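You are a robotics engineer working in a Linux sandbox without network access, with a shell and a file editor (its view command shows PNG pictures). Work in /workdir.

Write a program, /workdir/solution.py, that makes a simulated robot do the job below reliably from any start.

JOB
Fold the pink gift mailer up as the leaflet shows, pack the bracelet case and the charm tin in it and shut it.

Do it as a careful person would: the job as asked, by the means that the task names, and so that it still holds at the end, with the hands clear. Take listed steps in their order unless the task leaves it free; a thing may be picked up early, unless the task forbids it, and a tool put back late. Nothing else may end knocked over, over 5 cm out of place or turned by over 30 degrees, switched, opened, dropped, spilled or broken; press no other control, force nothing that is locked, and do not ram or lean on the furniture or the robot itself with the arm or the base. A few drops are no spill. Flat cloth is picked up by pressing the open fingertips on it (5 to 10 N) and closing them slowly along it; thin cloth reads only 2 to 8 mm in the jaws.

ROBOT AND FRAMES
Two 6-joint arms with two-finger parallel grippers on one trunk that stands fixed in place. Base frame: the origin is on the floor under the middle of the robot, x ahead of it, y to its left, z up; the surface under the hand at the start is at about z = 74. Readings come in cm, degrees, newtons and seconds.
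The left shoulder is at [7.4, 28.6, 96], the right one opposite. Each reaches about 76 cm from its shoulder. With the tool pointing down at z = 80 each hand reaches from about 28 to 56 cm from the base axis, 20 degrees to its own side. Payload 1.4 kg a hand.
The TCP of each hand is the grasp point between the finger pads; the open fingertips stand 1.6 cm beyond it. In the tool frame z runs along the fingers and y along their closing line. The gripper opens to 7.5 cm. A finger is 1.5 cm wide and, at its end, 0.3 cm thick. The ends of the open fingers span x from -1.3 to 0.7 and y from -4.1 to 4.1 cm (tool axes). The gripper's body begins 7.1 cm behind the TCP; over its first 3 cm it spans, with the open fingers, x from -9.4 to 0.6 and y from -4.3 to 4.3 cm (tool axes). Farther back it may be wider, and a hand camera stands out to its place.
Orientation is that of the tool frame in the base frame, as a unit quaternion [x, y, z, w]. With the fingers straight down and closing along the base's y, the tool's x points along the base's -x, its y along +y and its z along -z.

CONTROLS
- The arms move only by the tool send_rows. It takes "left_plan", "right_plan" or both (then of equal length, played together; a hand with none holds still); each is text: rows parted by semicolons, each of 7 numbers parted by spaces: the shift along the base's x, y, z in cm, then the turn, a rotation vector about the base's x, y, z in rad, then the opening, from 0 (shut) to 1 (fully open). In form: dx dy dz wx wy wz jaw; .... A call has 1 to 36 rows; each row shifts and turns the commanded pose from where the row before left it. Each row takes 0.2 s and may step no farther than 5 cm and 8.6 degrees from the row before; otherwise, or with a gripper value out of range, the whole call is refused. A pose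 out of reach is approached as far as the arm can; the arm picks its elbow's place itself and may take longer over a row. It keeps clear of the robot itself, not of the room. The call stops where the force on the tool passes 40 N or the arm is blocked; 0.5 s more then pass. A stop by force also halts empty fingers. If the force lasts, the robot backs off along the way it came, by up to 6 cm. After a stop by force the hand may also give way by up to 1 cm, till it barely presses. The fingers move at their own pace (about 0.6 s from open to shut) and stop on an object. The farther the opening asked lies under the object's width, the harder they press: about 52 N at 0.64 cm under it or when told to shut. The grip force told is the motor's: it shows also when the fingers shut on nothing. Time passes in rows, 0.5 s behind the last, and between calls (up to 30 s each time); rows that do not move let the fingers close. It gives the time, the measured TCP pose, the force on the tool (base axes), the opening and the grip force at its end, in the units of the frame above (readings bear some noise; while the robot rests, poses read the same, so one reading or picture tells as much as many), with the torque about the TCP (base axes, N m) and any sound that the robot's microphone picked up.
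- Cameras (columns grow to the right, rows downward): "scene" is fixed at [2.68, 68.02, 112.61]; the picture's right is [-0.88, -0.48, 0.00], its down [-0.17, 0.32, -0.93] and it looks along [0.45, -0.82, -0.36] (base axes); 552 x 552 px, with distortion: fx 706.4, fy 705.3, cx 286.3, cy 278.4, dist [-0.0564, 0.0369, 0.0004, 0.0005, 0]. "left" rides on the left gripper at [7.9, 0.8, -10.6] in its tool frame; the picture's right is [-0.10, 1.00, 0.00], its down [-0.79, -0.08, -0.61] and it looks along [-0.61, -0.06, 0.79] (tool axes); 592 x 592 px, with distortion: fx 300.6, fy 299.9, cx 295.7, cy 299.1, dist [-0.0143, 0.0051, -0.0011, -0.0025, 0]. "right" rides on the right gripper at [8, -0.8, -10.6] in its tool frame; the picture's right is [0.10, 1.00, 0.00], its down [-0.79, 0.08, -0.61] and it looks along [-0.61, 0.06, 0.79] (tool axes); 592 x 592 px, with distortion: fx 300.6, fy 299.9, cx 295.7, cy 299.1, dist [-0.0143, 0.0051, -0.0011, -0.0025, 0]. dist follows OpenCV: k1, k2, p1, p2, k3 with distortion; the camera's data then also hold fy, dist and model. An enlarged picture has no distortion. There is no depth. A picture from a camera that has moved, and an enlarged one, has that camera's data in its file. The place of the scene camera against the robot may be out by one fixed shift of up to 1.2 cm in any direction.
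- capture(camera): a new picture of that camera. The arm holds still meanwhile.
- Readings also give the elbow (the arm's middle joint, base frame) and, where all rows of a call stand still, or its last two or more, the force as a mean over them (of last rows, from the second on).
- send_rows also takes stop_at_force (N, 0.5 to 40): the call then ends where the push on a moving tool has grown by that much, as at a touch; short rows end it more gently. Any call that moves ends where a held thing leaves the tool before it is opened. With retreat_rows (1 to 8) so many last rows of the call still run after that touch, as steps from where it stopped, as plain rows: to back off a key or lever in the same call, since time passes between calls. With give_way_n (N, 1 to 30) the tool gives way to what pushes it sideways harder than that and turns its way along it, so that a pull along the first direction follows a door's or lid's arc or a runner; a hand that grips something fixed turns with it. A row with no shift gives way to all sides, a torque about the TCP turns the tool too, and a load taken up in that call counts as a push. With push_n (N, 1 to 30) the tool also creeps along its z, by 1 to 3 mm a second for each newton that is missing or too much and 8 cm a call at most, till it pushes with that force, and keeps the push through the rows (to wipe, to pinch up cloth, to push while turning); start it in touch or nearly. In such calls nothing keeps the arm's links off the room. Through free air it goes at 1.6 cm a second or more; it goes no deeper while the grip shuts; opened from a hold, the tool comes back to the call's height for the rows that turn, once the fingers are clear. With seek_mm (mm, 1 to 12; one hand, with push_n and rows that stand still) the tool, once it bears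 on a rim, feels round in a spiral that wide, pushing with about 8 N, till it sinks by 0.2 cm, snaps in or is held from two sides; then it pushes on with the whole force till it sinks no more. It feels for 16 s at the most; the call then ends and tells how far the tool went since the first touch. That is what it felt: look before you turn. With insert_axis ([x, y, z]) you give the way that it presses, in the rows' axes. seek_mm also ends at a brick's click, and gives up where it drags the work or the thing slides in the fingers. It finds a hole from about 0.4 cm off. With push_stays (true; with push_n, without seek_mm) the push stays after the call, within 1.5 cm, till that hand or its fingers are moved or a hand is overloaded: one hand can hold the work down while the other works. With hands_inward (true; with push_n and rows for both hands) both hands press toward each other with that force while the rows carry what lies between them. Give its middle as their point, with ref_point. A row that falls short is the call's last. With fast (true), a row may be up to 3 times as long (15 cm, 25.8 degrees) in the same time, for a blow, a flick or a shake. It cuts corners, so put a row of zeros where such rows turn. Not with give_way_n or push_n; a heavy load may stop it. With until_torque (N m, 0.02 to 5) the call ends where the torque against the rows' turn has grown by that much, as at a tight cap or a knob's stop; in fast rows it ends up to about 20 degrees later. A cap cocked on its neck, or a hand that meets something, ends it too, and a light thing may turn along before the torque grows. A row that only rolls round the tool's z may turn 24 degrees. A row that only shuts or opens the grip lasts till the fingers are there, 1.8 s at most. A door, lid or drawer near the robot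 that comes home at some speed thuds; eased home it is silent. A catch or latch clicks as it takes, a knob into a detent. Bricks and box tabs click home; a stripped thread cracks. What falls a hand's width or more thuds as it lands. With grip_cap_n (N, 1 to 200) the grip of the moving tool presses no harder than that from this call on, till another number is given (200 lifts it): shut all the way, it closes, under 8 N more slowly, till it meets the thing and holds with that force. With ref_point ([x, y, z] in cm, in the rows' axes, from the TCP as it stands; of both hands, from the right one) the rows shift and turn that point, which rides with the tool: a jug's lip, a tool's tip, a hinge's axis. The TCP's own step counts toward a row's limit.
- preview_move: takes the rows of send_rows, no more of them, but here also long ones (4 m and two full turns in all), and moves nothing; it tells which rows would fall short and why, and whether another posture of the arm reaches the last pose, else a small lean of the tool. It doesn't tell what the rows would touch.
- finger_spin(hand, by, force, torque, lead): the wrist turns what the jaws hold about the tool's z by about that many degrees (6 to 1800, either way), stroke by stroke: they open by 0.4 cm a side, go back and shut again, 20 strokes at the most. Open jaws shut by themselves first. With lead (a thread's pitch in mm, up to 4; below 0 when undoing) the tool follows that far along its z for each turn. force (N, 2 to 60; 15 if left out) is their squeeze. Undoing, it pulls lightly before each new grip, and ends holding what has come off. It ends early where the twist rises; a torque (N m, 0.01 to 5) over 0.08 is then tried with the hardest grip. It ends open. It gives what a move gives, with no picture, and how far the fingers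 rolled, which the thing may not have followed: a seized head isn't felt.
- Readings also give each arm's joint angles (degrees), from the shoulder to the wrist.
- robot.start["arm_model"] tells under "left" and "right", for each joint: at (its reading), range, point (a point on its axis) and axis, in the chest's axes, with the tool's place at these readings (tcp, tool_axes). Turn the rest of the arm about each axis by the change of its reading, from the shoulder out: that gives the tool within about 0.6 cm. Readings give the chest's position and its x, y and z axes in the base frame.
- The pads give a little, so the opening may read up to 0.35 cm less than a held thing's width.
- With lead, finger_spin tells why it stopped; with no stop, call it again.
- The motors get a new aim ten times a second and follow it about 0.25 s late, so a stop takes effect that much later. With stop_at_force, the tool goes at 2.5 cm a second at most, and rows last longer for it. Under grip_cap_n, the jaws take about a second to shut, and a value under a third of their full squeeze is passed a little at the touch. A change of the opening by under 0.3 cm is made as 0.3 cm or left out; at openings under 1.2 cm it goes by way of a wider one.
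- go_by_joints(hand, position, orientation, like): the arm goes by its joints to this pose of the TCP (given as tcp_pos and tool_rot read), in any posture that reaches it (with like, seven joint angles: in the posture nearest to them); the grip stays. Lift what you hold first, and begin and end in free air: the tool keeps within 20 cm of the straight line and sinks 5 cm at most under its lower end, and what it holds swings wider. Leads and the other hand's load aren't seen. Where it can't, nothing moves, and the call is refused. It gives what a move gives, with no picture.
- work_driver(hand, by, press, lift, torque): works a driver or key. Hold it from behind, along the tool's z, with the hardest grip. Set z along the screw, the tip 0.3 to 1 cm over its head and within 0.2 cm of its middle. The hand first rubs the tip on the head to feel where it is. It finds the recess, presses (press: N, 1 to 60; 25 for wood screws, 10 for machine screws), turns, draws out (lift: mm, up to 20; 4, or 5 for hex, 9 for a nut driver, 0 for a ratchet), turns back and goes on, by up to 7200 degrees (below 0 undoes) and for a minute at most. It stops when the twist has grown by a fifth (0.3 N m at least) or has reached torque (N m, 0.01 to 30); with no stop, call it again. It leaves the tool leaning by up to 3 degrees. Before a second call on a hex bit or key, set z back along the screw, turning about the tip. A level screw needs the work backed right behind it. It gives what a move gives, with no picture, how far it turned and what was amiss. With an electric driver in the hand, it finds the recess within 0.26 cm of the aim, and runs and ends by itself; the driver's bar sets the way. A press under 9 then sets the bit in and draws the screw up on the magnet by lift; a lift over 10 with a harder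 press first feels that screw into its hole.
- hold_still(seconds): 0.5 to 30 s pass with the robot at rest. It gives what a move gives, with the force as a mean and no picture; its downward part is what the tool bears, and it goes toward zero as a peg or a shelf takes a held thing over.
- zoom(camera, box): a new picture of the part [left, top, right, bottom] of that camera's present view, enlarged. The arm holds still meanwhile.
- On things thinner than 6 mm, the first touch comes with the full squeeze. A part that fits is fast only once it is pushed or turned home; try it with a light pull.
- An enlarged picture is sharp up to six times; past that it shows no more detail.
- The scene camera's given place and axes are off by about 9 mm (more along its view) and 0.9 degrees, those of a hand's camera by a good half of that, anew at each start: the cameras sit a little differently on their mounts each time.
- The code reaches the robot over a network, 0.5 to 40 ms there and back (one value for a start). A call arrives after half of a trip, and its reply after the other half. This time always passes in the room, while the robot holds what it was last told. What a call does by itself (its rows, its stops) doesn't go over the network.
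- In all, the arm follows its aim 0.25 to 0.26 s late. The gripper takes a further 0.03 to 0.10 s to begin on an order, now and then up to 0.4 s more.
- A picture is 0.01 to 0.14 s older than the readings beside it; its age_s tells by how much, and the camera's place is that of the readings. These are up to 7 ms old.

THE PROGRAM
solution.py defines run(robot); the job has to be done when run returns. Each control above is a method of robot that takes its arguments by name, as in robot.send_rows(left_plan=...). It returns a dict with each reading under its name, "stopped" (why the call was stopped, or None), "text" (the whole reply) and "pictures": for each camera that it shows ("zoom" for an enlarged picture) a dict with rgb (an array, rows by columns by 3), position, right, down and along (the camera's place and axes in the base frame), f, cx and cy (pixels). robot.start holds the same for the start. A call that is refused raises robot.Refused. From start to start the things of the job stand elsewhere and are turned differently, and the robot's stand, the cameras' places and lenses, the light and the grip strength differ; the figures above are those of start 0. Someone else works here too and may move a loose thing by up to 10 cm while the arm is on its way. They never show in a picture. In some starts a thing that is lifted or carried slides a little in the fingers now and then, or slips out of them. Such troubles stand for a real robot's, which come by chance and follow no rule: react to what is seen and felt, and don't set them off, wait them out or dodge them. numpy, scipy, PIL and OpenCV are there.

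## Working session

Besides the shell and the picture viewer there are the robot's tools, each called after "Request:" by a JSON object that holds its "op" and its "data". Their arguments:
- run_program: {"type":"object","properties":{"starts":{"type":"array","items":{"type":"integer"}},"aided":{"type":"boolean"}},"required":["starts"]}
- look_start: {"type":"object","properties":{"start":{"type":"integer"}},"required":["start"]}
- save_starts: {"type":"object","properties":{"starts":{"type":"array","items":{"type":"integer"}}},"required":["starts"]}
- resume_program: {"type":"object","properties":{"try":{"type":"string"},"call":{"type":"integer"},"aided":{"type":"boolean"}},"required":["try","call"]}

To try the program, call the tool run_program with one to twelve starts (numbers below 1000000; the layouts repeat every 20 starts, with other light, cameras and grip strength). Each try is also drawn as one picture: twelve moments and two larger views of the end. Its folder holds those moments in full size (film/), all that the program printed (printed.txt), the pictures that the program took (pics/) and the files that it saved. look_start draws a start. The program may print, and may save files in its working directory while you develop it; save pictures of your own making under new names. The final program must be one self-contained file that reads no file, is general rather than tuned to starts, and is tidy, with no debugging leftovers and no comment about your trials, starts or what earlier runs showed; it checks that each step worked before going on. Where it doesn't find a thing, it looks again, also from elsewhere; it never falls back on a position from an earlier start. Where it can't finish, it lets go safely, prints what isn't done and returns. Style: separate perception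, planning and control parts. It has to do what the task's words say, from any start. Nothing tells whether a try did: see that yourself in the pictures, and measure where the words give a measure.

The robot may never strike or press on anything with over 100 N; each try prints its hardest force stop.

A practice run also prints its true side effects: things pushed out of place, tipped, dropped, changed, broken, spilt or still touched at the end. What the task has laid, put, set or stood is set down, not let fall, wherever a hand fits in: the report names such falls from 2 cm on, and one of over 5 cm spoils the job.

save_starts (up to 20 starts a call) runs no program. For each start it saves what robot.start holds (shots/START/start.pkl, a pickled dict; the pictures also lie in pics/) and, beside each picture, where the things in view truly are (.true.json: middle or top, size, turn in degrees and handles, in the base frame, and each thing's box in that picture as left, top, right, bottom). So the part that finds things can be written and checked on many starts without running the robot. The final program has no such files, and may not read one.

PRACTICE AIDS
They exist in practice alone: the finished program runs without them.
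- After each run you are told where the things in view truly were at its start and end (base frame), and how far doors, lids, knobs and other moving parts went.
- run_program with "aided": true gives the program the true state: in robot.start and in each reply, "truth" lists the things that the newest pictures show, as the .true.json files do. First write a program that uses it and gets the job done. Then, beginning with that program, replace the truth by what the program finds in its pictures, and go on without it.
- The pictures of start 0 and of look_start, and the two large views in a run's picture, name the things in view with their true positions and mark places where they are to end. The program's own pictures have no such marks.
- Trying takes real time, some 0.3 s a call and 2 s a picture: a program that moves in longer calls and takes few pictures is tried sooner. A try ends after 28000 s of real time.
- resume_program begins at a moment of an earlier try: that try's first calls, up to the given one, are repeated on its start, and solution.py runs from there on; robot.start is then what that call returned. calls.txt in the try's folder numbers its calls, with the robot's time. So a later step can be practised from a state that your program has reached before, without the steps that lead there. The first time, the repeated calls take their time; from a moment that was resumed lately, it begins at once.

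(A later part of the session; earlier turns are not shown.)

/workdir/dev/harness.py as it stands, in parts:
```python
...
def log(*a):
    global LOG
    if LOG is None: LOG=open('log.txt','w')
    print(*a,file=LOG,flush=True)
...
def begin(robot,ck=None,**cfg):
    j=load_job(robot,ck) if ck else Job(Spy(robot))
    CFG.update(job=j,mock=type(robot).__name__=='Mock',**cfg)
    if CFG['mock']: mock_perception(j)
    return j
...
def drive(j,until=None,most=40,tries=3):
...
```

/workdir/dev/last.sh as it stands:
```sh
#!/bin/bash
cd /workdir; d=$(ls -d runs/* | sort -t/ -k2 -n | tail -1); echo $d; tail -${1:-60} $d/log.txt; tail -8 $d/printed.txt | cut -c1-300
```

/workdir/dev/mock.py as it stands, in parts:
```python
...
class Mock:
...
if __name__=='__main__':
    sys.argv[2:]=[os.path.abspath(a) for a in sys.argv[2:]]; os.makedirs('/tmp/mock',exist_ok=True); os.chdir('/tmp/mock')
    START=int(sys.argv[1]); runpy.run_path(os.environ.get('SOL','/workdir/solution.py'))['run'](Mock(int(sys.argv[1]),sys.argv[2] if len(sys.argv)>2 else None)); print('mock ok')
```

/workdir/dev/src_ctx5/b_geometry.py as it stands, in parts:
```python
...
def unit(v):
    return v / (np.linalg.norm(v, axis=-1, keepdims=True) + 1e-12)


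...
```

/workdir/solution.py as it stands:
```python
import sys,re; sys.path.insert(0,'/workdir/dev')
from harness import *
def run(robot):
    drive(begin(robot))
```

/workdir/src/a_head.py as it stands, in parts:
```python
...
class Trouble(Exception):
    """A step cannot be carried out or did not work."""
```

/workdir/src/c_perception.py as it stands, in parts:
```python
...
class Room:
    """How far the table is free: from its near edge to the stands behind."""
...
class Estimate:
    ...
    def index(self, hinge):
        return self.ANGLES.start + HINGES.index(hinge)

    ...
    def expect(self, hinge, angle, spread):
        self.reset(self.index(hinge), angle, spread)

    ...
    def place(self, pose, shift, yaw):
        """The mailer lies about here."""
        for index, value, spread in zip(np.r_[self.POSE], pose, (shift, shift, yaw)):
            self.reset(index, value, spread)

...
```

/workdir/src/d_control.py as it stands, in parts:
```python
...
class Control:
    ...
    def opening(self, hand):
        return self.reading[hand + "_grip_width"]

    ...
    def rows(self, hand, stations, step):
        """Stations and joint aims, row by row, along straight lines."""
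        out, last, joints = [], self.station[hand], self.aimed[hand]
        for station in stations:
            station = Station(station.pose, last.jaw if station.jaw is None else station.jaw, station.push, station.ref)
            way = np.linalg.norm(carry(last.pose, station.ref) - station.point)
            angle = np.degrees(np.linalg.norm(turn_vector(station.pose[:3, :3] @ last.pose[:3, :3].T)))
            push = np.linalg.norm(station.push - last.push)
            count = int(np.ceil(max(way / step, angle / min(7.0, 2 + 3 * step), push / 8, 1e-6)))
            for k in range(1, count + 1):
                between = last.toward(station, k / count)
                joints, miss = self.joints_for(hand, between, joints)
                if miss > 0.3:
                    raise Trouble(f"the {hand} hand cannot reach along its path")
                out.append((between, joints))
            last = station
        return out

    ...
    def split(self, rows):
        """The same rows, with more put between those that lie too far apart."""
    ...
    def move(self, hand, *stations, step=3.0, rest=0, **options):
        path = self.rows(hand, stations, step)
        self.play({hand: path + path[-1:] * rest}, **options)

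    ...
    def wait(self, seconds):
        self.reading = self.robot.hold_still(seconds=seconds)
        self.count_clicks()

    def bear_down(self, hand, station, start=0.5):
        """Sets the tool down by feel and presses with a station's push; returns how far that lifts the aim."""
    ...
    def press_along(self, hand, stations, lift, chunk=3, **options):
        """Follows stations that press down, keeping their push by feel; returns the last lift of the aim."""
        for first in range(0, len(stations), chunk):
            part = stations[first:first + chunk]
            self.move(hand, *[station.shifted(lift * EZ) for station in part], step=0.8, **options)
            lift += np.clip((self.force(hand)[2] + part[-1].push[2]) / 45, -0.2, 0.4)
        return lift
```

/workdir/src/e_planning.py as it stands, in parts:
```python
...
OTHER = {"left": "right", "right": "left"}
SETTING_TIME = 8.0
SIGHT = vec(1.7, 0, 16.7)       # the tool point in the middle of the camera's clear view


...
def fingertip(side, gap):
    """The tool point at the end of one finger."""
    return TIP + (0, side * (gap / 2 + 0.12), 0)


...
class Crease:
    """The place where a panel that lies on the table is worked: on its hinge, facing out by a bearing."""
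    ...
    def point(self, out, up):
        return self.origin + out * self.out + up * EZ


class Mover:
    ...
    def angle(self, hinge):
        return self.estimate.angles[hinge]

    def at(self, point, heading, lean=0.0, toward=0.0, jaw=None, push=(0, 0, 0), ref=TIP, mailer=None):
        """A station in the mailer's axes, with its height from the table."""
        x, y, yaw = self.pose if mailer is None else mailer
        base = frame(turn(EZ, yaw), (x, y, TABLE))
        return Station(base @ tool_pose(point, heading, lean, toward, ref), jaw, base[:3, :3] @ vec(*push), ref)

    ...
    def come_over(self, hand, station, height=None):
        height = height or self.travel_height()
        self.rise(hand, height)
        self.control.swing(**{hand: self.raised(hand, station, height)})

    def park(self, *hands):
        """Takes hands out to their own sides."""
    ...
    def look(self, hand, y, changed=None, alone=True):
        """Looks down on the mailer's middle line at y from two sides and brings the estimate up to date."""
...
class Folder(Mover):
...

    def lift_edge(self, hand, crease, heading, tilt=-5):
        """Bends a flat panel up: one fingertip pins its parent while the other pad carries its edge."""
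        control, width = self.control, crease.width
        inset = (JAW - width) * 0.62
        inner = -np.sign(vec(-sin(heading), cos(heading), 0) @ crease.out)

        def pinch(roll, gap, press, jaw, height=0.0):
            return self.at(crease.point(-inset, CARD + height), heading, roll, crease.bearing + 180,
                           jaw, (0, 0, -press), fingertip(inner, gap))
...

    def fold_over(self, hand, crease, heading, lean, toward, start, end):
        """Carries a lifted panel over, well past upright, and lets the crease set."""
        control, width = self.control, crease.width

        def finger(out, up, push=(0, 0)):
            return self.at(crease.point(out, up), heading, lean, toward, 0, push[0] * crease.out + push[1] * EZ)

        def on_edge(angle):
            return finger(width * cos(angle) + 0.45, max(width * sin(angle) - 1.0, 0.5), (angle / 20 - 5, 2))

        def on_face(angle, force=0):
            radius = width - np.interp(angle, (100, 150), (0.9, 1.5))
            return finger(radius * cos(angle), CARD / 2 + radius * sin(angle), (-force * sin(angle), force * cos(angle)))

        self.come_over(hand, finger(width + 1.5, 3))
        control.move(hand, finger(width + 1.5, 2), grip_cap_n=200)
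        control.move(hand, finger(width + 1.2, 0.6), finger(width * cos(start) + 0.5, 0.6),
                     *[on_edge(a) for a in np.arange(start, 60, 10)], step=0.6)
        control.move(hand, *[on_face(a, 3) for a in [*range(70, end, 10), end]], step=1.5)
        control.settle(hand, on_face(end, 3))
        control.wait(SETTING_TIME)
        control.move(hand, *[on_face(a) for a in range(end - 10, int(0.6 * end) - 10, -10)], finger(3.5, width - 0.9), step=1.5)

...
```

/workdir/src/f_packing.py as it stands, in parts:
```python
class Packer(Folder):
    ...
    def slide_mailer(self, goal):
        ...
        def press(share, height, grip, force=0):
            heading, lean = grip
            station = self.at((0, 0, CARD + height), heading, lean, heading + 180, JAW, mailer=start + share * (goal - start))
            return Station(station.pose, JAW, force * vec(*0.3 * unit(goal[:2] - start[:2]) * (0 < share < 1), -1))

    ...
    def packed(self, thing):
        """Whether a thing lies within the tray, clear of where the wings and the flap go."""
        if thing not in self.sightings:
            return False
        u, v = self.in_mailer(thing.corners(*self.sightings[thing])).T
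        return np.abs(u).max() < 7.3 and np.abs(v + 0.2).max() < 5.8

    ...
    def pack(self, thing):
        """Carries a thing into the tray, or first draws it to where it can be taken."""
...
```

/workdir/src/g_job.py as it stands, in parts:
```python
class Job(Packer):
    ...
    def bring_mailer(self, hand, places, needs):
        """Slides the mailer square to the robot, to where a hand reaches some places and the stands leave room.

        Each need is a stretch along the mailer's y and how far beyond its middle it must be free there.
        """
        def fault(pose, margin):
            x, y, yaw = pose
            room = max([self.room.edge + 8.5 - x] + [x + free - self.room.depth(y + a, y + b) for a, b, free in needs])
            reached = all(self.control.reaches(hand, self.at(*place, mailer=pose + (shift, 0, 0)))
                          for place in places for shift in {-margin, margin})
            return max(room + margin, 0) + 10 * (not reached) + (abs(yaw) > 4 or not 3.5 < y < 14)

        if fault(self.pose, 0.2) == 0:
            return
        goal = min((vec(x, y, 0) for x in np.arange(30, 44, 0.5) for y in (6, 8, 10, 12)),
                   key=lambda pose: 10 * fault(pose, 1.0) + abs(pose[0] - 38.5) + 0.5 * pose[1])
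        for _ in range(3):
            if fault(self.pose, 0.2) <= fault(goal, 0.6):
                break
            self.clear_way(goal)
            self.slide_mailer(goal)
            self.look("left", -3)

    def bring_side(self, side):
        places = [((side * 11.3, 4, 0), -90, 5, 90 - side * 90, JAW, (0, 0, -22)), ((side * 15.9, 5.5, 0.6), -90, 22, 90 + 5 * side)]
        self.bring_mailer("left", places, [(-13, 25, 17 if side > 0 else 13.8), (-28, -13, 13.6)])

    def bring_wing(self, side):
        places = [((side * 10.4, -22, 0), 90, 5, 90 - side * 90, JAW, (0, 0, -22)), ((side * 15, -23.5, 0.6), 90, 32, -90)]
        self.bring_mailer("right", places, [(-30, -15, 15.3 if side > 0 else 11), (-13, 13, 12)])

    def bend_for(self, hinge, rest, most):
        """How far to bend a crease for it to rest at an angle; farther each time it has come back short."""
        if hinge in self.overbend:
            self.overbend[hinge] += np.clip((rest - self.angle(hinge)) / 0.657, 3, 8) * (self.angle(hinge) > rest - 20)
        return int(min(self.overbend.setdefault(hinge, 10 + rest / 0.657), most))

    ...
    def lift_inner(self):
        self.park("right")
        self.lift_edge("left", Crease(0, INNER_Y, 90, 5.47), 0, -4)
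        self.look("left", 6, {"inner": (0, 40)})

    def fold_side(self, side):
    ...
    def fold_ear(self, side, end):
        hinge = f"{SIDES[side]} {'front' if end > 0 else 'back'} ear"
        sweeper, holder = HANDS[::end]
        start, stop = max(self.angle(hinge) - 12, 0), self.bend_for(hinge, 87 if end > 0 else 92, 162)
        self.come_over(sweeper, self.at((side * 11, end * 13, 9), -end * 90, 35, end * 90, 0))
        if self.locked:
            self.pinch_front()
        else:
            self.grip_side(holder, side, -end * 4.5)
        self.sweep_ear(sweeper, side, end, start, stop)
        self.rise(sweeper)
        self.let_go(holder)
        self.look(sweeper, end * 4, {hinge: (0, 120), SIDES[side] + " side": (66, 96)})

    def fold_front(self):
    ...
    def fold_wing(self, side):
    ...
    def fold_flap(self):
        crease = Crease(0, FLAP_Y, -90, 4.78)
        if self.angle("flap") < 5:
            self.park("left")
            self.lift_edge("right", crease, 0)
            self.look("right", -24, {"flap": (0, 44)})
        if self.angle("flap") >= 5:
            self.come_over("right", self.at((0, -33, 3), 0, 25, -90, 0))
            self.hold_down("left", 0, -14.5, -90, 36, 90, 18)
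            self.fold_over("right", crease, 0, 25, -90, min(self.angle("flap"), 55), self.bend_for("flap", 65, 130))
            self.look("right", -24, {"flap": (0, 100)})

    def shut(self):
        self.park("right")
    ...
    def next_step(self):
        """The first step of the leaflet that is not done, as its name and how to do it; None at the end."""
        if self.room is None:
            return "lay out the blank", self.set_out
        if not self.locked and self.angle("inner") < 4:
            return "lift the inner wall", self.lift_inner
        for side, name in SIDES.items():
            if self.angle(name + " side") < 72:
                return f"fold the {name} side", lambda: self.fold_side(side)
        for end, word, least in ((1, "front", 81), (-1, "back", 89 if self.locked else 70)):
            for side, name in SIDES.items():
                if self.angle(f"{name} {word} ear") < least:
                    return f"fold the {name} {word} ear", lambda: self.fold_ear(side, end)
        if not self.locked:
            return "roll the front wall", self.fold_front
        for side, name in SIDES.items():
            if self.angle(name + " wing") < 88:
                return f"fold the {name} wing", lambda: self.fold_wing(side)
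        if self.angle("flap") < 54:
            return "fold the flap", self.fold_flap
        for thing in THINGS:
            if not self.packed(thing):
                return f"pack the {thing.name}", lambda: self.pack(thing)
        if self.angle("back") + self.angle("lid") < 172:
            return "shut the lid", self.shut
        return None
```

```bash
cd /workdir; cat > dev/feas.py <<'EOF'
"""Feasibility map of each step over mailer places (kinematic mock)."""
import sys,os,io,contextlib
sys.path.insert(0,'/workdir/dev')
import mock; from mock import *
import harness
os.makedirs('/tmp/mock2',exist_ok=True); os.chdir('/tmp/mock2')
START=14
A0={}
S1={'far side':80}; S2={**S1,'near side':80}; EAR={f'{s} {e} ear':90 for s in('far','near') for e in('front','back')}
FR={**S2,**EAR,'front':90,'roll':90,'inner':90,'far side':89,'near side':89}; W={**FR,'far wing':93,'near wing':93,'flap':63}
STEPS={'inner':(A0,lambda j:j.lift_inner()),'fS':(A0,lambda j:j.fold_side(1)),'nS':(S1,lambda j:j.fold_side(-1)),
 'fFE':(S2,lambda j:j.fold_ear(1,1)),'nFE':(S2,lambda j:j.fold_ear(-1,1)),'fBE':(S2,lambda j:j.fold_ear(1,-1)),'nBE':(S2,lambda j:j.fold_ear(-1,-1)),
 'front':({**S2,**EAR,'inner':9},lambda j:j.fold_front()),'fW':(FR,lambda j:j.fold_wing(1)),'nW':(FR,lambda j:j.fold_wing(-1)),'flap':(FR,lambda j:j.fold_flap()),'shut':(W,lambda j:j.shut())}
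Job.bring_mailer=lambda *a:None
harness.log=lambda *a:None
yaw=float(os.environ.get('YAW',0))
for name in sys.argv[1:] or STEPS:
    ang,f=STEPS[name]; print(name); xs=range(33,44,2); print('      '+' '.join('%9d'%x for x in xs))
    for y in (2,5,8,11,14):
        row=[]
        for x in xs:
            m=Mock(14); j=begin(m); j.room=harness.Room(None,None); j.locked='front' in ang; j.mount_known={'left','right'}
            j.estimate.place((x,y,yaw),1,1)
            for h,a in ang.items(): j.estimate.expect(h,a,1)
            j.park(*HANDS); b=io.StringIO()
            try:
                with contextlib.redirect_stdout(b): f(j)
                g=[[float(v) for v in re.search(r'hands (\S+) body (\S+)',l).groups()] for l in b.getvalue().split('\n') if l]
                g=np.min(g+[[4,2]],0); row.append('ok' if g[0]>3.4 and g[1]>1 else 'h%.1fb%.1f'%tuple(g))
            except Trouble as t:
                fr=[f for f in traceback.extract_tb(t.__traceback__) if '/src/' in f.filename and 'control' not in f.filename]
                row.append('%s%d'%(fr[-1].name[:5],fr[-1].lineno))
        print('y=%3d '%y+' '.join('%9s'%r for r in row),flush=True)
EOF
(python3 dev/feas.py inner fS nS fFE nFE fBE > /tmp/f1.txt 2>&1 &) ; time python3 dev/feas.py nBE front fW nW flap shut > /tmp/f2.txt 2>&1; sleep 5; cat /tmp/f1.txt /tmp/f2.txt
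```

```text
inner
             33        35        37        39        41        43
y=  2        ok        ok        ok        ok        ok        ok
y=  5        ok        ok        ok        ok        ok        ok
y=  8        ok        ok        ok        ok        ok        ok
y= 11        ok        ok        ok        ok        ok        ok
y= 14        ok        ok        ok        ok        ok        ok
fS
             33        35        37        39        41        43
y=  2        ok        ok        ok  lift_204  lift_204  lift_204
y=  5        ok        ok        ok        ok  lift_204  lift_204
y=  8        ok        ok        ok        ok        ok  lift_204
y= 11        ok        ok        ok        ok        ok  lift_204
y= 14        ok        ok        ok        ok        ok        ok
nS
             33        35        37        39        41        43
y=  2 h3.8b-8.8 h3.8b-7.5 h3.7b-6.0        ok        ok        ok
y=  5 h3.9b-9.5 h3.8b-8.1 h3.8b-6.7        ok        ok        ok
y=  8 h4.0b-10.3 h3.9b-8.9 h3.9b-7.4        ok        ok        ok
y= 11 h4.0b-11.2 h4.0b-9.6 h4.0b-8.0        ok        ok        ok
y= 14 h4.0b-11.9 h4.0b-10.2 h4.0b-8.5        ok        ok        ok
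fFE
             33        35        37        39        41        43
y=  2        ok        ok        ok        ok        ok        ok
y=  5        ok        ok        ok        ok        ok        ok
y=  8        ok        ok        ok        ok        ok        ok
y= 11        ok        ok        ok        ok        ok    rise93
y= 14        ok        ok        ok        ok        ok  grip_259
nFE
             33        35        37        39        41        43
y=  2   come_98 h4.0b-6.1        ok        ok        ok        ok
y=  5   come_98        ok        ok        ok        ok        ok
y=  8    rise93        ok        ok        ok        ok        ok
y= 11    rise93        ok        ok        ok        ok        ok
y= 14    rise93        ok        ok        ok        ok        ok
fBE
             33        35        37        39        41        43
y=  2        ok        ok        ok        ok        ok        ok
y=  5        ok        ok        ok        ok        ok        ok
y=  8        ok        ok        ok        ok        ok        ok
y= 11        ok        ok        ok        ok        ok        ok
y= 14        ok        ok        ok        ok        ok        ok
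nBE
             33        35        37        39        41        43
y=  2   come_98 h4.0b-5.9        ok        ok        ok        ok
y=  5   come_98 h4.0b-5.4        ok        ok        ok        ok
y=  8   come_98 h4.0b-4.9        ok        ok        ok        ok
y= 11   come_98 h3.9b-4.3        ok        ok        ok        ok
y= 14   come_98 h3.9b-3.8        ok        ok        ok        ok
front
             33        35        37        39        41        43
y=  2        ok        ok        ok        ok        ok        ok
y=  5        ok        ok        ok        ok        ok        ok
y=  8        ok        ok        ok        ok        ok        ok
y= 11        ok        ok        ok        ok        ok        ok
y= 14        ok        ok        ok        ok        ok  h3.4b2.0
fW
             33        35        37        39        41        43
y=  2        ok        ok        ok        ok        ok        ok
y=  5        ok        ok        ok        ok        ok        ok
y=  8        ok        ok        ok        ok        ok        ok
y= 11        ok        ok        ok        ok        ok  lift_204
y= 14        ok        ok        ok        ok  lift_204  lift_204
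nW
             33        35        37        39        41        43
y=  2 h4.0b-9.2 h4.0b-8.3        ok        ok        ok        ok
y=  5   come_98 h4.0b-9.0 h4.0b-7.4        ok        ok        ok
y=  8   come_98   come_98 h4.0b-7.4        ok        ok        ok
y= 11   come_98   come_98 h4.0b-7.1        ok        ok        ok
y= 14   come_98 h4.0b-8.1 h4.0b-6.6        ok        ok        ok
flap
             33        35        37        39        41        43
y=  2        ok        ok        ok        ok        ok        ok
y=  5        ok        ok        ok        ok        ok        ok
y=  8        ok        ok        ok        ok        ok        ok
y= 11        ok        ok        ok        ok        ok        ok
y= 14        ok        ok        ok        ok        ok        ok
shut
             33        35        37        39        41        43
y=  2        ok        ok        ok        ok        ok        ok
y=  5        ok        ok        ok        ok        ok        ok
y=  8        ok        ok        ok        ok        ok  lift_359
y= 11        ok        ok        ok        ok  lift_359  lift_359
y= 14        ok        ok  lift_359  lift_359  lift_359  lift_359
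real	1m26.137s
user	1m25.480s
sys	0m0.306s
```

```bash
cd /workdir; python3 - <<'EOF'
import re
p='src/g_job.py'; s=open(p).read()
s=s.replace('''    def bend_for(self''','''    def bring_ear(self, side, end):
        places = [((side * 11.4, end * y, z), -end * 90, 38, end * 90) for y, z in ((12, 2.5), (12, 9))]
        self.bring_mailer(HANDS[::end][0], places, [(-13, 25, 13.3), (-28, -13, 13.1)])

    def bring_lid(self):
        places = [((0, -29, 2.3), 0, 90 - self.angle("flap"), -90), ((0, -22, 15.5), 0, 46 - self.angle("flap"), -90)]
        self.bring_mailer("right", places, [(-33, 13, 11)])

    def bend_for(self''')
s=s.replace('''        sweeper, holder = HANDS[::end]
''','''        sweeper, holder = HANDS[::end]
        self.bring_ear(side, end)
''')
s=s.replace('''        for thing in THINGS:
            if not self.packed(thing):
                return f"pack the {thing.name}", lambda: self.pack(thing)
''','''        for thing in THINGS:
            if not self.packed(thing):
                return f"pack the {thing.name}", lambda: self.pack(thing)
''')
s=s.replace('''            self.look("right", -24, {"flap": (0, 100)})
''','''            self.look("right", -24, {"flap": (0, 100)})
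            self.bring_lid()
''')
open(p,'w').write(s)
EOF
cat > /tmp/allmock.sh <<'EOF'
#!/bin/bash
cd /workdir
one(){ MOCKDIR=/tmp/mock_$1 python3 dev/mock.py $1 > /tmp/mock_$1.out 2>&1; }
for i in "$@"; do one $i & if (( $(jobs -r | wc -l) >= 2 )); then wait -n; fi; done; wait
for i in "$@"; do echo "== $i: $(grep -E 'STEP' /tmp/mock_$i/log.txt | sed 's/.*\[/[/' | uniq | tail -n +2 | tr -d '\n' | tr -s ' ') $(grep -E 'TROUBLE|GIVE|DONE' /tmp/mock_$i/log.txt| cut -c1-170) n=$(grep -c STEP /tmp/mock_$i/log.txt)"; awk '/CLOSE/{for(i=1;i<=NF;i++){if($i=="hands")h=$(i+1); if($i=="body")b=$(i+1); if($i=="table")t=$(i+1)} if(h<3.5||b<1||t<0.7)print} /Error|Traceback/{print}' /tmp/mock_$i.out | head -3; done
EOF
chmod +x /tmp/allmock.sh; cp /tmp/allmock.sh dev/; sed -i "s#os.makedirs('/tmp/mock',exist_ok=True); os.chdir('/tmp/mock')#D=os.environ.get('MOCKDIR','/tmp/mock'); os.makedirs(D,exist_ok=True); os.chdir(D)#" dev/mock.py; time dev/allmock.sh $(seq 0 19)
```

```text
== 0: [38.5 6. 0. ] DONE n=15
== 1: [40.5 10. 0. ][40.5 6. 0. ] DONE n=15
== 2: [34.5 6. 0. ][39. 10. 0.][36. 6. 0.][39.5 6. 0. ] DONE n=15
== 3: [33.5 6. 0. ][39. 10. 0.][37. 6. 0.][35. 6. 0.][39.5 6. 0. ] DONE n=15
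== 4: [38.5 6. 0. ] DONE n=16
== 5: [36.5 6. 0. ][39.5 6. 0. ][38. 6. 0.][39.5 6. 0. ] DONE n=15
== 6: [38.5 6. 0. ] DONE n=15
== 7: [37.5 6. 0. ][39.5 6. 0. ] DONE n=15
== 8: [38.5 6. 0. ] DONE n=15
== 9: [37.5 6. 0. ][39.5 6. 0. ] DONE n=15
== 10: [34.5 6. 0. ][39. 10. 0.][36. 6. 0.][39.5 6. 0. ] DONE n=15
== 11: [33. 6. 0.][39. 10. 0.][36.5 6. 0. ][34.5 6. 0. ][39.5 6. 0. ] DONE n=15
== 12: [38.5 6. 0. ] DONE n=16
== 13: [32. 6. 0.][39. 10. 0.][36. 6. 0.][34. 6. 0.][39.5 6. 0. ][38. 6. 0.] DONE n=15
== 14: [38.2 3.9 -3. ][39.5 6. 0. ] DONE n=15
== 15: [38.5 6. 0. ] DONE n=15
== 16: [37.5 6. 0. ][39.5 6. 0. ] DONE n=15
== 17: [38.5 6. 0. ] DONE n=15
== 18: [38.5 6. 0. ] DONE n=15
== 19: [40.5 10. 0. ][40.5 6. 0. ] DONE n=15
real	1m46.470s
user	3m26.848s
sys	0m2.539s
```

Request:
{"op": "run_program", "data": {"starts": [14], "aided": true}}

```text
start 14: the program ran to its end; ended at 141 s after 87 calls; force stops 0; side effects: none; picture: runs/050_start14/film.png
truly, at the start (base frame, cm): pink gift mailer middle [38.2, 3.9, 74.1], turned 177.0 degrees; bracelet case middle [41.8, -40.7, 74.9], turned 24.0 degrees; pink gift mailer inside top [38.2, 3.7, 74.3], turned 177.0 degrees; charm tin middle [38.3, 33.7, 74.8], turned -66.0 degrees; pink gift mailer wall top middle [38.8, 17.6, 74.1], turned to -0.0 degrees (shut 90.0, open 0.0); pink gift mailer front wall middle [38.7, 14.4, 74.1], turned to -0.0 degrees (shut 90.0, open 0.0); pink gift mailer inner wall middle [38.9, 20.7, 74.1], turned to -0.0 degrees (shut 90.0, open 0.0); pink gift mailer right front ear middle [27.2, 14.6, 74.1], turned to -0.0 degrees (shut 90.0, open 0.0); pink gift mailer left front ear middle [50.1, 13.6, 74.1], turned to -0.0 degrees (shut 90.0, open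 0.0); pink gift mailer right lid wing middle [26.8, -16.5, 74.1], turned to 0.0 degrees (shut 90.0, open 0.0); pink gift mailer right side middle [26.7, 4.4, 74.1], turned to -0.0 degrees (shut 90.0, open 0.0); pink gift mailer lid middle [37.2, -16.6, 74.1], turned to 0.0 degrees (shut 90.0, open 0.0); pink gift mailer right back ear middle [26.2, -5.9, 74.1], turned to 0.0 degrees (shut 90.0, open 0.0); pink gift mailer back wall middle [37.7, -6.7, 74.1], turned to -0.0 degrees (shut 90.0, open 0.0); pink gift mailer lid flap middle [36.8, -26.2, 74.1], turned to 0.0 degrees (shut 90.0, open 0.0); pink gift mailer left side middle [49.7, 3.3, 74.1], turned to -0.0 degrees (shut 90.0, open 0.0)
truly, at the end (base frame, cm): pink gift mailer middle [38.2, 4.8, 74.2], turned 177.0 degrees; bracelet case middle [41.8, -40.7, 74.9], turned 24.0 degrees; pink gift mailer inside top [38.2, 4.6, 74.3], turned 177.0 degrees; charm tin middle [38.3, 33.7, 74.8], turned -66.0 degrees; pink gift mailer left side middle [49.7, 4.2, 74.2], turned to 0.0 degrees (shut 90.0, open 0.0); pink gift mailer left front ear middle [50.2, 14.4, 74.2], turned to 0.0 degrees (shut 90.0, open 0.0); pink gift mailer front wall middle [38.7, 15.3, 74.2], turned to -0.1 degrees (shut 90.0, open 0.0); pink gift mailer wall top middle [38.9, 18.5, 74.2], turned to 0.8 degrees (shut 90.0, open 0.0); pink gift mailer left back ear middle [49.2, -6.1, 74.2], turned to 0.0 degrees (shut 90.0, open 0.0); pink gift mailer inner wall middle [39.0, 21.5, 75.0], turned to 17.2 degrees (shut 90.0, open 0.0); pink gift mailer back wall middle [37.7, -5.8, 74.2], turned to 0.0 degrees (shut 90.0, open 0.0); pink gift mailer right side middle [26.7, 5.3, 74.2], turned to 0.0 degrees (shut 90.0, open 0.0);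 pink gift mailer right front ear middle [27.2, 15.6, 74.2], turned to 0.0 degrees (shut 90.0, open 0.0); pink gift mailer lid flap middle [36.7, -25.3, 74.1], turned to 0.0 degrees (shut 90.0, open 0.0); mailer leaflet middle [67.1, -9.6, 87.3], turned -110.0 degrees; pink gift mailer left lid wing middle [47.5, -16.6, 74.2], turned to 0.0 degrees (shut 90.0, open 0.0)
truly, parts that move: pink gift mailer wall top turns from 90 (shut) to 0 (open) degrees: -0 at the start, -0 to 13.2 on the way, 0.8 at the end; pink gift mailer front wall turns from 90 (shut) to 0 (open) degrees: -0 at the start, -0.2 to -0 on the way, -0.1 at the end; pink gift mailer inner wall turns from 90 (shut) to 0 (open) degrees: -0 at the start, -0 to 38.9 on the way, 17.2 at the end; pink gift mailer right front ear turns from 90 (shut) to 0 (open) degrees: -0 at the start, -0 to -0 on the way, 0 at the end; pink gift mailer left front ear turns from 90 (shut) to 0 (open) degrees: -0 at the start, -0 to -0 on the way, 0 at the end; pink gift mailer right lid wing turns from 90 (shut) to 0 (open) degrees: 0 at the start, 0 to 0 on the way, 0 at the end; pink gift mailer right side turns from 90 (shut) to 0 (open) degrees: -0 at the start, -0 to -0 on the way, 0 at the end; pink gift mailer lid turns from 90 (shut) to 0 (open) degrees: 0 at the start, 0 to 0 on the way, -0 at the end
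```

```bash
cd /workdir; dev/last.sh 60 | cut -c1-200
```

```text
runs/050_start14
  #12 picture_from:124  r[0.2 -9.9 18.2] lag[0.2 0.1 0.2] F[-7. -5. -2.] w7.50 | 
  #15 picture_from:124  r[-12.3 -6.2 18. ] lag[-0.3 -0.2 -0. ] F[4. 4. 1.] w7.50 | 
  #18 picture_from:124  r[-2.3 -23.9 17.9] lag[-0.3 0.1 -0.1] F[4. 2. 0.] w7.50 | 
  #20 picture_from:124  r[-3.9 -52.1 18.1] lag[0.1 -0.1 0.1] F[-5. 3. -2.] w7.50 | 
  #22 park:106  r[-11.2 -38. 18. ] lag[-0.2 -0. -0. ] F[4. -2. 1.] w7.50 | 
THING #22 bracelet case [ 41.3 -40.6] err[-0.5  0.1] 1 tilt0
THING #22 charm tin [38.  33.3] err[-0.3 -0.4] -15 tilt0
  #23 come_over:98  l[-0.2 0.3 5.2] lag[-0.2 0.3 0.2] F[-5. 4. 0.] w7.50 | 
  #24 slide_mailer:116  l[-0.2 0.2 2.2] lag[-0.2 0.2 0.3] F[-1. 0. 2.] w7.50 | 
  #25 slide_mailer:117  l[-0. 0. 1.6] lag[-0. 0. 0.3] F[-0. 0. 3.] w7.50 | 
  #26 slide_mailer:117  l[-0. 0. 1.3] lag[-0. 0. 0.3] F[-0. 1. 3.] w7.50 | 
  #27 slide_mailer:117  l[-0.1 0. 0.9] lag[-0.1 0. 0.2] F[-4. 3. 2.] w7.50 | 
  #28 slide_mailer:117  l[-0. 0. 0.7] lag[-0. 0. 0.3] F[-0. -0. 2.] w7.50 | 
  #29 slide_mailer:117  l[-0. -0. 0.5] lag[-0. -0. 0.4] F[1. 1. 4.] w7.50 | 
  #30 slide_mailer:117  l[-0. 0. 0.4] lag[-0. 0. 0.6] F[-3. 2. 9.] w7.50 | 
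  #31 slide_mailer:117  l[0. 0.1 0.3] lag[0. 0.1 0.8] F[-5. 3. 15.] w7.50 | 
  #32 slide_mailer:117  l[-0.1 0.1 0.3] lag[-0.1 0.1 -0.4] F[-3. 1. 15.] w7.50 | 
  #33 slide_mailer:119  l[0.2 1. 0.4] lag[0.4 -1.4 -0.3] F[-1. -7. 14.] w7.45 box 38.3 4.2 74.1 y-2 t0 | 
  #34 slide_mailer:120  l[-0.1 2.2 4. ] lag[0.1 -0.2 -0.3] F[0. -1. -3.] w7.50 box 38.3 4.5 74.1 y-2 t0 | 
  #35 picture_from:124  l[0.7 -3.2 2.7] lag[0.7 -0.2 -0.3] F[1. -1. -3.] w7.50 | 
  #37 picture_from:124  l[1. -3.3 3.1] lag[0. -0.3 0.1] F[-7. 5. -2.] w7.50 | 
LOOK #38 left ok pose[37.6  4.4 -2.4] err[-0.7 -0.1 -0.4]
  #39 rise:93  l[1.4 -2.1 6.3] lag[0.5 -0.7 0.1] F[-7. 4. -2.] w7.50 | 
  #40 park:106  l[-10.2 33.1 18.1] lag[-0.2 -0. 0.1] F[3. 0. 1.] w7.50 | 
  #41 picture_from:124  r[4. -21.3 7.9] lag[-0.2 -0.4 -0.1] F[-5. -0. 2.] w7.50 | 
  #43 picture_from:124  r[6.6 -16.6 6.1] lag[-0.4 0.2 0.1] F[-6. -4. 1.] w7.50 | 
  #45 picture_from:124  r[0.4 -7.4 7.7] lag[-0. -0.4 -0.3] F[5. 4. -1.] w7.50 | 
  #47 picture_from:124  r[8. -12.3 6.1] lag[0.2 0.4 0.1] F[-7. -5. -1.] w7.50 | 
  #49 picture_from:124  r[-7.3 -13.5 5.9] lag[-0.1 -0.2 -0.1] F[4. 3. -1.] w7.50 | 
  #51 picture_from:124  r[1. -12.7 7.9] lag[0.1 0.3 -0.1] F[-6. -6. -0.] w7.50 | 
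  #53 park:106  r[-7.1 -42.9 18. ] lag[-0.1 -0.1 0. ] F[5. -1. 1.] w7.50 | 
  #54 picture_from:124  l[2.6 11.5 7.9] lag[-0.3 0.4 -0.1] F[-5. -1. 2.] w7.50 | 
  #56 picture_from:124  l[5.9 6.9 6.2] lag[-0.1 -0.3 0.2] F[-8. 3. 1.] w7.50 | 
  #58 picture_from:124  l[0.2 -2.6 7.8] lag[-0.2 0.4 -0.2] F[3. -2. -1.] w7.50 | 
  #60 picture_from:124  l[7.2 3. 6.1] lag[0. -0.3 0.1] F[-7. 5. 0.] w7.50 | 
  #62 picture_from:124  l[-8. 2.9 5.9] lag[-0.1 0.2 -0.1] F[3. -3. -2.] w7.50 | 
  #64 picture_from:124  l[0.4 2.7 8. ] lag[0.2 -0.4 -0. ] F[-6. 5. -0.] w7.50 | 
STEP #65 lift the inner wall  t=104 [37.7  4.4 -2.2]
  #66 come_over:98  l[-0.4 13.1 3. ] lag[-0.4 0.3 -0.2] F[5. -1. -2.] w7.50 | 
  #67 lift_edge:204  l[-0.2 12.9 1.9] lag[-0.2 0.2 0.2] F[-1. -0. 3.] w7.50 | 
  #68 lift_edge:205  l[-0.1 12.9 1.3] lag[-0.1 0.1 0.2] F[0. 0. 3.] w7.50 | 
  #69 lift_edge:205  l[-0.1 12.9 0.9] lag[-0.1 0.1 0.1] F[-1. -1. 2.] w7.50 | 
  #70 lift_edge:205  l[-0.1 12.9 0.6] lag[-0.1 0.1 0.1] F[-2. 1. 2.] w7.50 | 
  #71 lift_edge:205  l[-0. 12.9 0.5] lag[-0. 0.2 0.3] F[-2. 1. 7.] w7.50 | 
  #72 lift_edge:205  l[-0.1 12.9 0.5] lag[-0.1 0.1 0.6] F[-2. 1. 13.] w7.50 | 
  #73 lift_edge:205  l[0.1 13.2 0.2] lag[0.1 0.5 -0.9] F[5. -4. 12.] w7.45 | 
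  #74 lift_edge:205  l[0. 13.3 0.1] lag[0. 0.5 -0.5] F[2. -6. 21.] w7.42 | 
  #75 lift_edge:206  l[0. 13.5 0.1] lag[0. 0.7 -0.6] F[-1. 0. 20.] w6.20 box 38.3 4.9 74.1 y-2 t0 | 
  #76 lift_edge:219  l[-0. 13.5 0.1] lag[-0. 0.7 -0.5] F[-2. 5. 19.] w6.17 | R=6 I=6
  #77 lift_edge:219  l[-0. 13.4 0.1] lag[-0. 0.6 -0.4] F[-3. 5. 18.] w6.00 | R=12 I=12
  #78 lift_edge:219  l[-0.1 13.4 0. ] lag[-0.1 0.7 -0.4] F[-4. 5. 17.] w5.70 | R=13 I=21
  #79 lift_edge:219  l[-0.1 13.4 -0.1] lag[-0.1 0.6 -0.4] F[-4. 7. 17.] w5.53 box 38.2 4.8 74.1 y-3 t0 | R=10 I=37
  #81 lift_edge:222  l[0.1 12.9 3. ] lag[0.1 0.1 -0.3] F[2. -1. -3.] w7.50 | R=1 I=17
  #82 picture_from:124  l[0.1 6.4 2.7] lag[0.1 0.4 -0.3] F[-0. 0. -4.] w7.50 | 
  #84 picture_from:124  l[0.6 6.1 3. ] lag[-0.4 0.1 0. ] F[-6. 3. -1.] w7.50 | 
LOOK #85 left ok pose[37.6  4.6 -2.8] err[-0.6 -0.2  0.2] I=17(-1.6)
STEP #85 fold the far side  t=136 [37.6  4.6 -2.8]
  #86 rise:93  l[1.4 5.6 4.6] lag[0.4 -0.3 -0.1] F[-3. 1. -3.] w7.50 | 
  #87 come_over:98  l[7.3 4.2 4.9] lag[-0.3 0.2 0.2] F[-7. 4. 1.] w7.50 | 
TROUBLE #87 the left hand cannot reach along its path drive:191 > <lambda>:151 > fold_side:71 > lift_edge:204 > move:173 > rows:118
```

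```bash
cd /workdir; python3 - <<'EOF'
p='src/f_packing.py'; s=open(p).read()
s=s.replace("force * vec(*0.3 * unit(goal[:2] - start[:2]) * (0 < share < 1), -1))","force * vec(*0.55 * unit(goal[:2] - start[:2]) * (share > 0), -1))")
open(p,'w').write(s)
p='src/d_control.py'; s=open(p).read()
s=s.replace("                if miss > 0.3:\n                    raise Trouble(f\"the {hand} hand cannot reach along","                if miss > (0.4 if k == count else 1.2):\n                    raise Trouble(f\"the {hand} hand cannot reach along")
open(p,'w').write(s)
p='src/g_job.py'; s=open(p).read()
s=s.replace("places = [((side * 11.3, 4, 0), -90, 5,","places = [((side * 11.3, 4, 1.8), -90, 5,").replace("places = [((side * 10.4, -22, 0), 90, 5,","places = [((side * 10.4, -22, 1.8), 90, 5,")
s=s.replace("if fault(self.pose, 0.2) == 0:","if fault(self.pose, 0.3) == 0:").replace("if fault(self.pose, 0.2) <= fault(goal, 0.6):","if fault(self.pose, 0.3) <= fault(goal, 0.7):")
open(p,'w').write(s)
EOF
dev/allmock.sh 14 1 13 19; cat > solution.py <<'EOF'
import sys,re; sys.path.insert(0,'/workdir/dev')
from harness import *
def run(robot):
    drive(begin(robot,'/workdir/runs/050_start14/ck_085.pkl'))
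EOF
```

```text
== 14: [38.2 3.9 -3. ][39.5 6. 0. ] DONE n=15
== 1: [40.5 10. 0. ][40.5 6. 0. ] DONE n=15
== 13: [32. 6. 0.][39. 10. 0.][36. 6. 0.][34. 6. 0.][39.5 6. 0. ][38. 6. 0.] DONE n=15
== 19: [40.5 10. 0. ][40.5 6. 0. ] DONE n=15
```

Request:
{"op": "resume_program", "data": {"try": "050_start14", "call": 85, "aided": true}}

```text
start 14: the program ran to its end; ended at 170 s after 29 calls; force stops 0; side effects: gift mailer left side is still touched; picture: runs/051_start14/film.png
truly, at the start (base frame, cm): pink gift mailer middle [38.2, 3.9, 74.1], turned 177.0 degrees; bracelet case middle [41.8, -40.7, 74.9], turned 24.0 degrees; pink gift mailer inside top [38.2, 3.7, 74.3], turned 177.0 degrees; charm tin middle [38.3, 33.7, 74.8], turned -66.0 degrees; pink gift mailer wall top middle [38.8, 17.6, 74.1], turned to -0.0 degrees (shut 90.0, open 0.0); pink gift mailer front wall middle [38.7, 14.4, 74.1], turned to -0.0 degrees (shut 90.0, open 0.0); pink gift mailer inner wall middle [38.9, 20.7, 74.1], turned to -0.0 degrees (shut 90.0, open 0.0); pink gift mailer right front ear middle [27.2, 14.6, 74.1], turned to -0.0 degrees (shut 90.0, open 0.0); pink gift mailer left front ear middle [50.1, 13.6, 74.1], turned to -0.0 degrees (shut 90.0, open 0.0); pink gift mailer right lid wing middle [26.8, -16.5, 74.1], turned to 0.0 degrees (shut 90.0, open 0.0); pink gift mailer right side middle [26.7, 4.4, 74.1], turned to -0.0 degrees (shut 90.0, open 0.0); pink gift mailer lid middle [37.2, -16.6, 74.1], turned to 0.0 degrees (shut 90.0, open 0.0); pink gift mailer right back ear middle [26.2, -5.9, 74.1], turned to 0.0 degrees (shut 90.0, open 0.0); pink gift mailer back wall middle [37.7, -6.7, 74.1], turned to -0.0 degrees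 (shut 90.0, open 0.0); pink gift mailer lid flap middle [36.8, -26.2, 74.1], turned to 0.0 degrees (shut 90.0, open 0.0); pink gift mailer left side middle [49.7, 3.3, 74.1], turned to -0.0 degrees (shut 90.0, open 0.0)
truly, at the end (base frame, cm): pink gift mailer middle [38.2, 6.0, 74.2], turned 177.0 degrees; bracelet case middle [41.8, -40.7, 74.9], turned 24.0 degrees; pink gift mailer inside top [38.2, 5.8, 74.3], turned 177.0 degrees; charm tin middle [38.3, 33.7, 74.8], turned -66.0 degrees; pink gift mailer left side middle [49.7, 5.4, 74.1], turned to 0.1 degrees (shut 90.0, open 0.0); pink gift mailer left front ear middle [50.2, 15.7, 74.2], turned to 0.0 degrees (shut 90.0, open 0.0); pink gift mailer front wall middle [38.7, 16.5, 74.2], turned to 0.0 degrees (shut 90.0, open 0.0); pink gift mailer left back ear middle [49.3, -4.8, 74.2], turned to 0.2 degrees (shut 90.0, open 0.0); pink gift mailer wall top middle [38.9, 19.7, 74.2], turned to 0.7 degrees (shut 90.0, open 0.0); pink gift mailer inner wall middle [39.0, 22.7, 75.0], turned to 17.2 degrees (shut 90.0, open 0.0); pink gift mailer back wall middle [37.8, -4.6, 74.2], turned to 0.0 degrees (shut 90.0, open 0.0); pink gift mailer right side middle [26.7, 6.5, 74.2], turned to 0.1 degrees (shut 90.0, open 0.0); pink gift mailer right front ear middle [27.2, 16.7, 74.2], turned to 0.0 degrees (shut 90.0, open 0.0); pink gift mailer left lid wing middle [47.6, -15.4, 74.2], turned to 0.1 degrees (shut 90.0, open 0.0); pink gift mailer lid flap middle [36.9, -24.1, 74.2], turned to 0.0 degrees (shut 90.0, open 0.0); mailer leaflet middle [67.1, -9.6, 87.3], turned -110.0 degrees
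truly, parts that move: pink gift mailer wall top turns from 90 (shut) to 0 (open) degrees: -0 at the start, -0 to 13.2 on the way, 0.7 at the end; pink gift mailer front wall turns from 90 (shut) to 0 (open) degrees: -0 at the start, -0.2 to 0.1 on the way, 0 at the end; pink gift mailer inner wall turns from 90 (shut) to 0 (open) degrees: -0 at the start, -0 to 38.9 on the way, 17.2 at the end; pink gift mailer right front ear turns from 90 (shut) to 0 (open) degrees: -0 at the start, -0 to -0 on the way, 0 at the end; pink gift mailer left front ear turns from 90 (shut) to 0 (open) degrees: -0 at the start, -0 to -0 on the way, 0 at the end; pink gift mailer right lid wing turns from 90 (shut) to 0 (open) degrees: 0 at the start, 0 to 0 on the way, 0 at the end; pink gift mailer right side turns from 90 (shut) to 0 (open) degrees: -0 at the start, -0 to 0.1 on the way, 0.1 at the end; pink gift mailer lid turns from 90 (shut) to 0 (open) degrees: 0 at the start, 0 to 0 on the way, -0 at the end
```

```bash
cd /workdir; dev/last.sh 40 | cut -c1-200
```

```text
runs/051_start14
STEP #85 fold the far side  t=0 [37.6  4.6 -2.8]
  #86 rise:93  l[1.4 5.5 4.8] lag[0.4 -0.3 -0.2] F[-1. 1. -2.] w7.50 box 38.2 4.8 74.2 y-3 t0 | I=17
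  #87 come_over:98  l[-0.4 0.4 5.3] lag[-0.4 0.4 0.3] F[0. 1. 2.] w7.50 | 
  #88 slide_mailer:116  l[-0.2 0.2 2.1] lag[-0.2 0.2 0.2] F[-1. 0. 2.] w7.50 | 
  #89 slide_mailer:117  l[-0. 0.1 1.5] lag[-0. 0.1 0.2] F[1. 0. 2.] w7.50 | 
  #90 slide_mailer:117  l[-0. 0.1 1.2] lag[-0. 0.1 0.2] F[-0. 0. 2.] w7.50 | 
  #91 slide_mailer:117  l[0. 0.1 0.9] lag[0. 0.1 0.2] F[-0. 1. 3.] w7.50 | 
  #92 slide_mailer:117  l[-0.1 0.1 0.6] lag[-0.1 0.1 0.2] F[-0. 1. 3.] w7.50 | 
  #93 slide_mailer:117  l[-0. 0.1 0.4] lag[-0. 0.1 0.3] F[0. 0. 4.] w7.50 | 
  #94 slide_mailer:117  l[-0. 0.2 0.3] lag[-0. 0.2 0.5] F[-3. 3. 8.] w7.50 | 
  #95 slide_mailer:117  l[-0. 0.2 0.2] lag[-0. 0.2 0.7] F[-3. 3. 14.] w7.50 | 
  #96 slide_mailer:117  l[-0.1 0.2 0.2] lag[-0.1 0.2 -0.3] F[4. -2. 16.] w7.50 | 
  #97 slide_mailer:119  l[-0.4 1.9 0.1] lag[-0.2 0.5 -0.4] F[2. -7. 15.] w7.50 box 38.1 5.5 74.1 y-2 t0 | 
  #98 slide_mailer:120  l[-0. 1.4 4. ] lag[0.1 0. -0.3] F[0. -1. -4.] w7.50 box 38.0 5.9 74.2 y-2 t0 | 
  #99 picture_from:124  l[0.7 -3.1 2.7] lag[0.7 -0.1 -0.3] F[0. -0. -2.] w7.50 | 
  #101 picture_from:124  l[1. -3.3 3.1] lag[-0. -0.3 0.1] F[-7. 4. -2.] w7.50 | 
LOOK #102 left ok pose[37.3  5.9 -2. ] err[-0.7 -0.  -0. ]
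  #103 rise:93  l[1.6 -3.3 4.6] lag[0.3 -0.5 -0.1] F[-3. 2. -3.] w7.50 | 
  #104 come_over:98  l[7.6 3.9 4.8] lag[0.1 -0.1 0.1] F[-9. 4. 0.] w7.50 | 
  #105 lift_edge:204  l[7.3 4.1 2.2] lag[-0.3 0.1 0.5] F[-2. 0. 2.] w7.50 | 
  #106 lift_edge:205  l[7.5 4. 1.4] lag[-0. -0. 0.3] F[-1. 0. 2.] w7.50 | 
  #107 lift_edge:205  l[7.6 4. 1.1] lag[0. -0. 0.3] F[-0. 1. 3.] w7.50 | 
  #108 lift_edge:205  l[7.5 4.1 0.7] lag[-0.1 0.1 0.2] F[-7. 2. 2.] w7.50 | 
  #109 lift_edge:205  l[7.5 4. 0.7] lag[-0.1 0. 0.5] F[2. -1. 6.] w7.50 | 
  #110 lift_edge:205  l[7.5 4.1 0.6] lag[-0. 0.1 0.7] F[6. -5. 11.] w7.47 | 
  #111 lift_edge:205  l[7.6 4. 0.5] lag[0. -0. -1.] F[-11. 3. 15.] w7.45 | 
  #112 lift_edge:205  l[7.5 4. 0.4] lag[-0. 0. -0.6] F[1. -2. 20.] w7.45 | 
  #113 lift_edge:205  l[7.5 4. 0.4] lag[-0. 0. -0.4] F[1. -1. 22.] w7.45 | 
  #114 lift_edge:206  l[8.5 4. 0.1] lag[0.9 -0. -0.8] F[-2. 0. 19.] w5.30 box 38.2 6.0 74.2 y-3 t0 | 
TROUBLE #114 the left hand cannot reach along its path drive:191 > <lambda>:151 > fold_side:71 > lift_edge:222 > move:173 > rows:118
```

```bash
cd /workdir; python3 - <<'EOF'
p='src/e_planning.py'; s=open(p).read()
a=s.index("    def lift_edge("); b=s.index("    def fold_over(")
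s=s[:a]+'''    def lift_edge(self, hand, crease, heading):
        """Bends a flat panel up: one fingertip pins its parent while the other pad carries its edge."""
        control, width = self.control, crease.width
        span = width + (JAW - width) * 0.62
        inner = -np.sign(vec(-sin(heading), cos(heading), 0) @ crease.out)

        def pinch(roll, gap, press, jaw, height=0.0):
            return self.at(crease.point(width - span, CARD + height), heading, roll, crease.bearing + 180,
                           jaw, (0, 0, -press), fingertip(inner, gap))

        def edge(angle):
            return vec(held - width * (1 - cos(angle)) + 0.15 * sin(angle), width * sin(angle) - 0.15 * cos(angle) - 0.15)

        self.come_over(hand, pinch(-EDGE_TILT, JAW, 0, JAW))
        control.move(hand, pinch(-EDGE_TILT, JAW, 0, JAW, 1.6), grip_cap_n=11)
        lift = control.bear_down(hand, pinch(-EDGE_TILT, JAW, 26, JAW), 0.9)
        for roll, jaw in ((-EDGE_TILT, span - 0.25), (-3.5, span - 0.55), (-1.0, width - 1)):
            lift = control.press_along(hand, [pinch(roll, span, 26, jaw)] * 4, lift, chunk=4)
        gap = held = control.opening(hand)
        if held > width:
            offset, path = edge(0) @ vec(sin(4), cos(4)), []
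            for angle in range(8, 53, 4):
                gap = np.sqrt(edge(angle) @ edge(angle) - offset ** 2)
                roll = np.degrees(np.arctan2(*edge(angle)[::-1]) - np.arctan2(offset, gap))
                path.append(pinch(roll, gap, 24, width - 1))
            lift = control.press_along(hand, path, lift)
            control.wait(4)
        control.move(hand, pinch(roll, gap, 22, JAW, lift), pinch(max(roll - 5, -1), JAW, 10, JAW, lift / 2),
                     pinch(min(roll, 12), JAW, 5, JAW), pinch(min(roll, 10), JAW, 0, JAW, 3), step=0.8)

'''+s[b:]
s=s.replace("SETTING_TIME = 8.0\n","SETTING_TIME = 8.0\nEDGE_TILT = 6.0                 # sets the outer fingertip on the table beside a panel's edge\n")
open(p,'w').write(s)
p='src/g_job.py'; s=open(p).read()
s=s.replace("4, 1.8), -90, 5, 90","4, 1.8), -90, EDGE_TILT, 90").replace("-22, 1.8), 90, 5, 90","-22, 1.8), 90, EDGE_TILT, 90").replace("5.47), 0, -4)","5.47), 0)").replace("(0, 0, -22))","(0, 0, -26))")
open(p,'w').write(s)
EOF
cat > solution.py <<'EOF'
import sys,re; sys.path.insert(0,'/workdir/dev')
from harness import *
def run(robot):
    j=begin(robot,'/workdir/runs/050_start14/ck_085.pkl'); at=j.at
    j.bring_side(1)
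    for name,hand,cr,hd,err,y in (('far side','left',Crease(SIDE_X,4,0,5.73),-90,0,0),('near side','left',Crease(-SIDE_X,4,180,5.73),-90,-2,0),
            ('far wing','right',Crease(WING_X,-22,0,4.9),90,2.5,-18),('near wing','right',Crease(-WING_X,-22,180,4.9),90,-2,-18),('flap','right',Crease(0,FLAP_Y,-90,4.78),0,2.5,-24)):
        log('STEP',name,err); j.park(OTHER[hand])
        j.at=lambda p,h,lean=0,*a,**k: at(p,h,lean+err,*a,**k)
        try: j.lift_edge(hand,cr,hd)
        except Trouble as t: log('TROUBLE',t)
        j.at=at
        j.look(hand,y,{name:(0,44)})
EOF
python3 dev/mock.py 14 runs/050_start14/ck_085.pkl; cat /tmp/mock/log.txt
```

```text
CLOSE call 63 ['right'] hands 37.4 body 2.0 table 8.7 run:10 > lift_edge:209
mock ok
STEP far side 0
STEP near side -2
STEP far wing 2.5
STEP near wing -2
STEP flap 2.5
```

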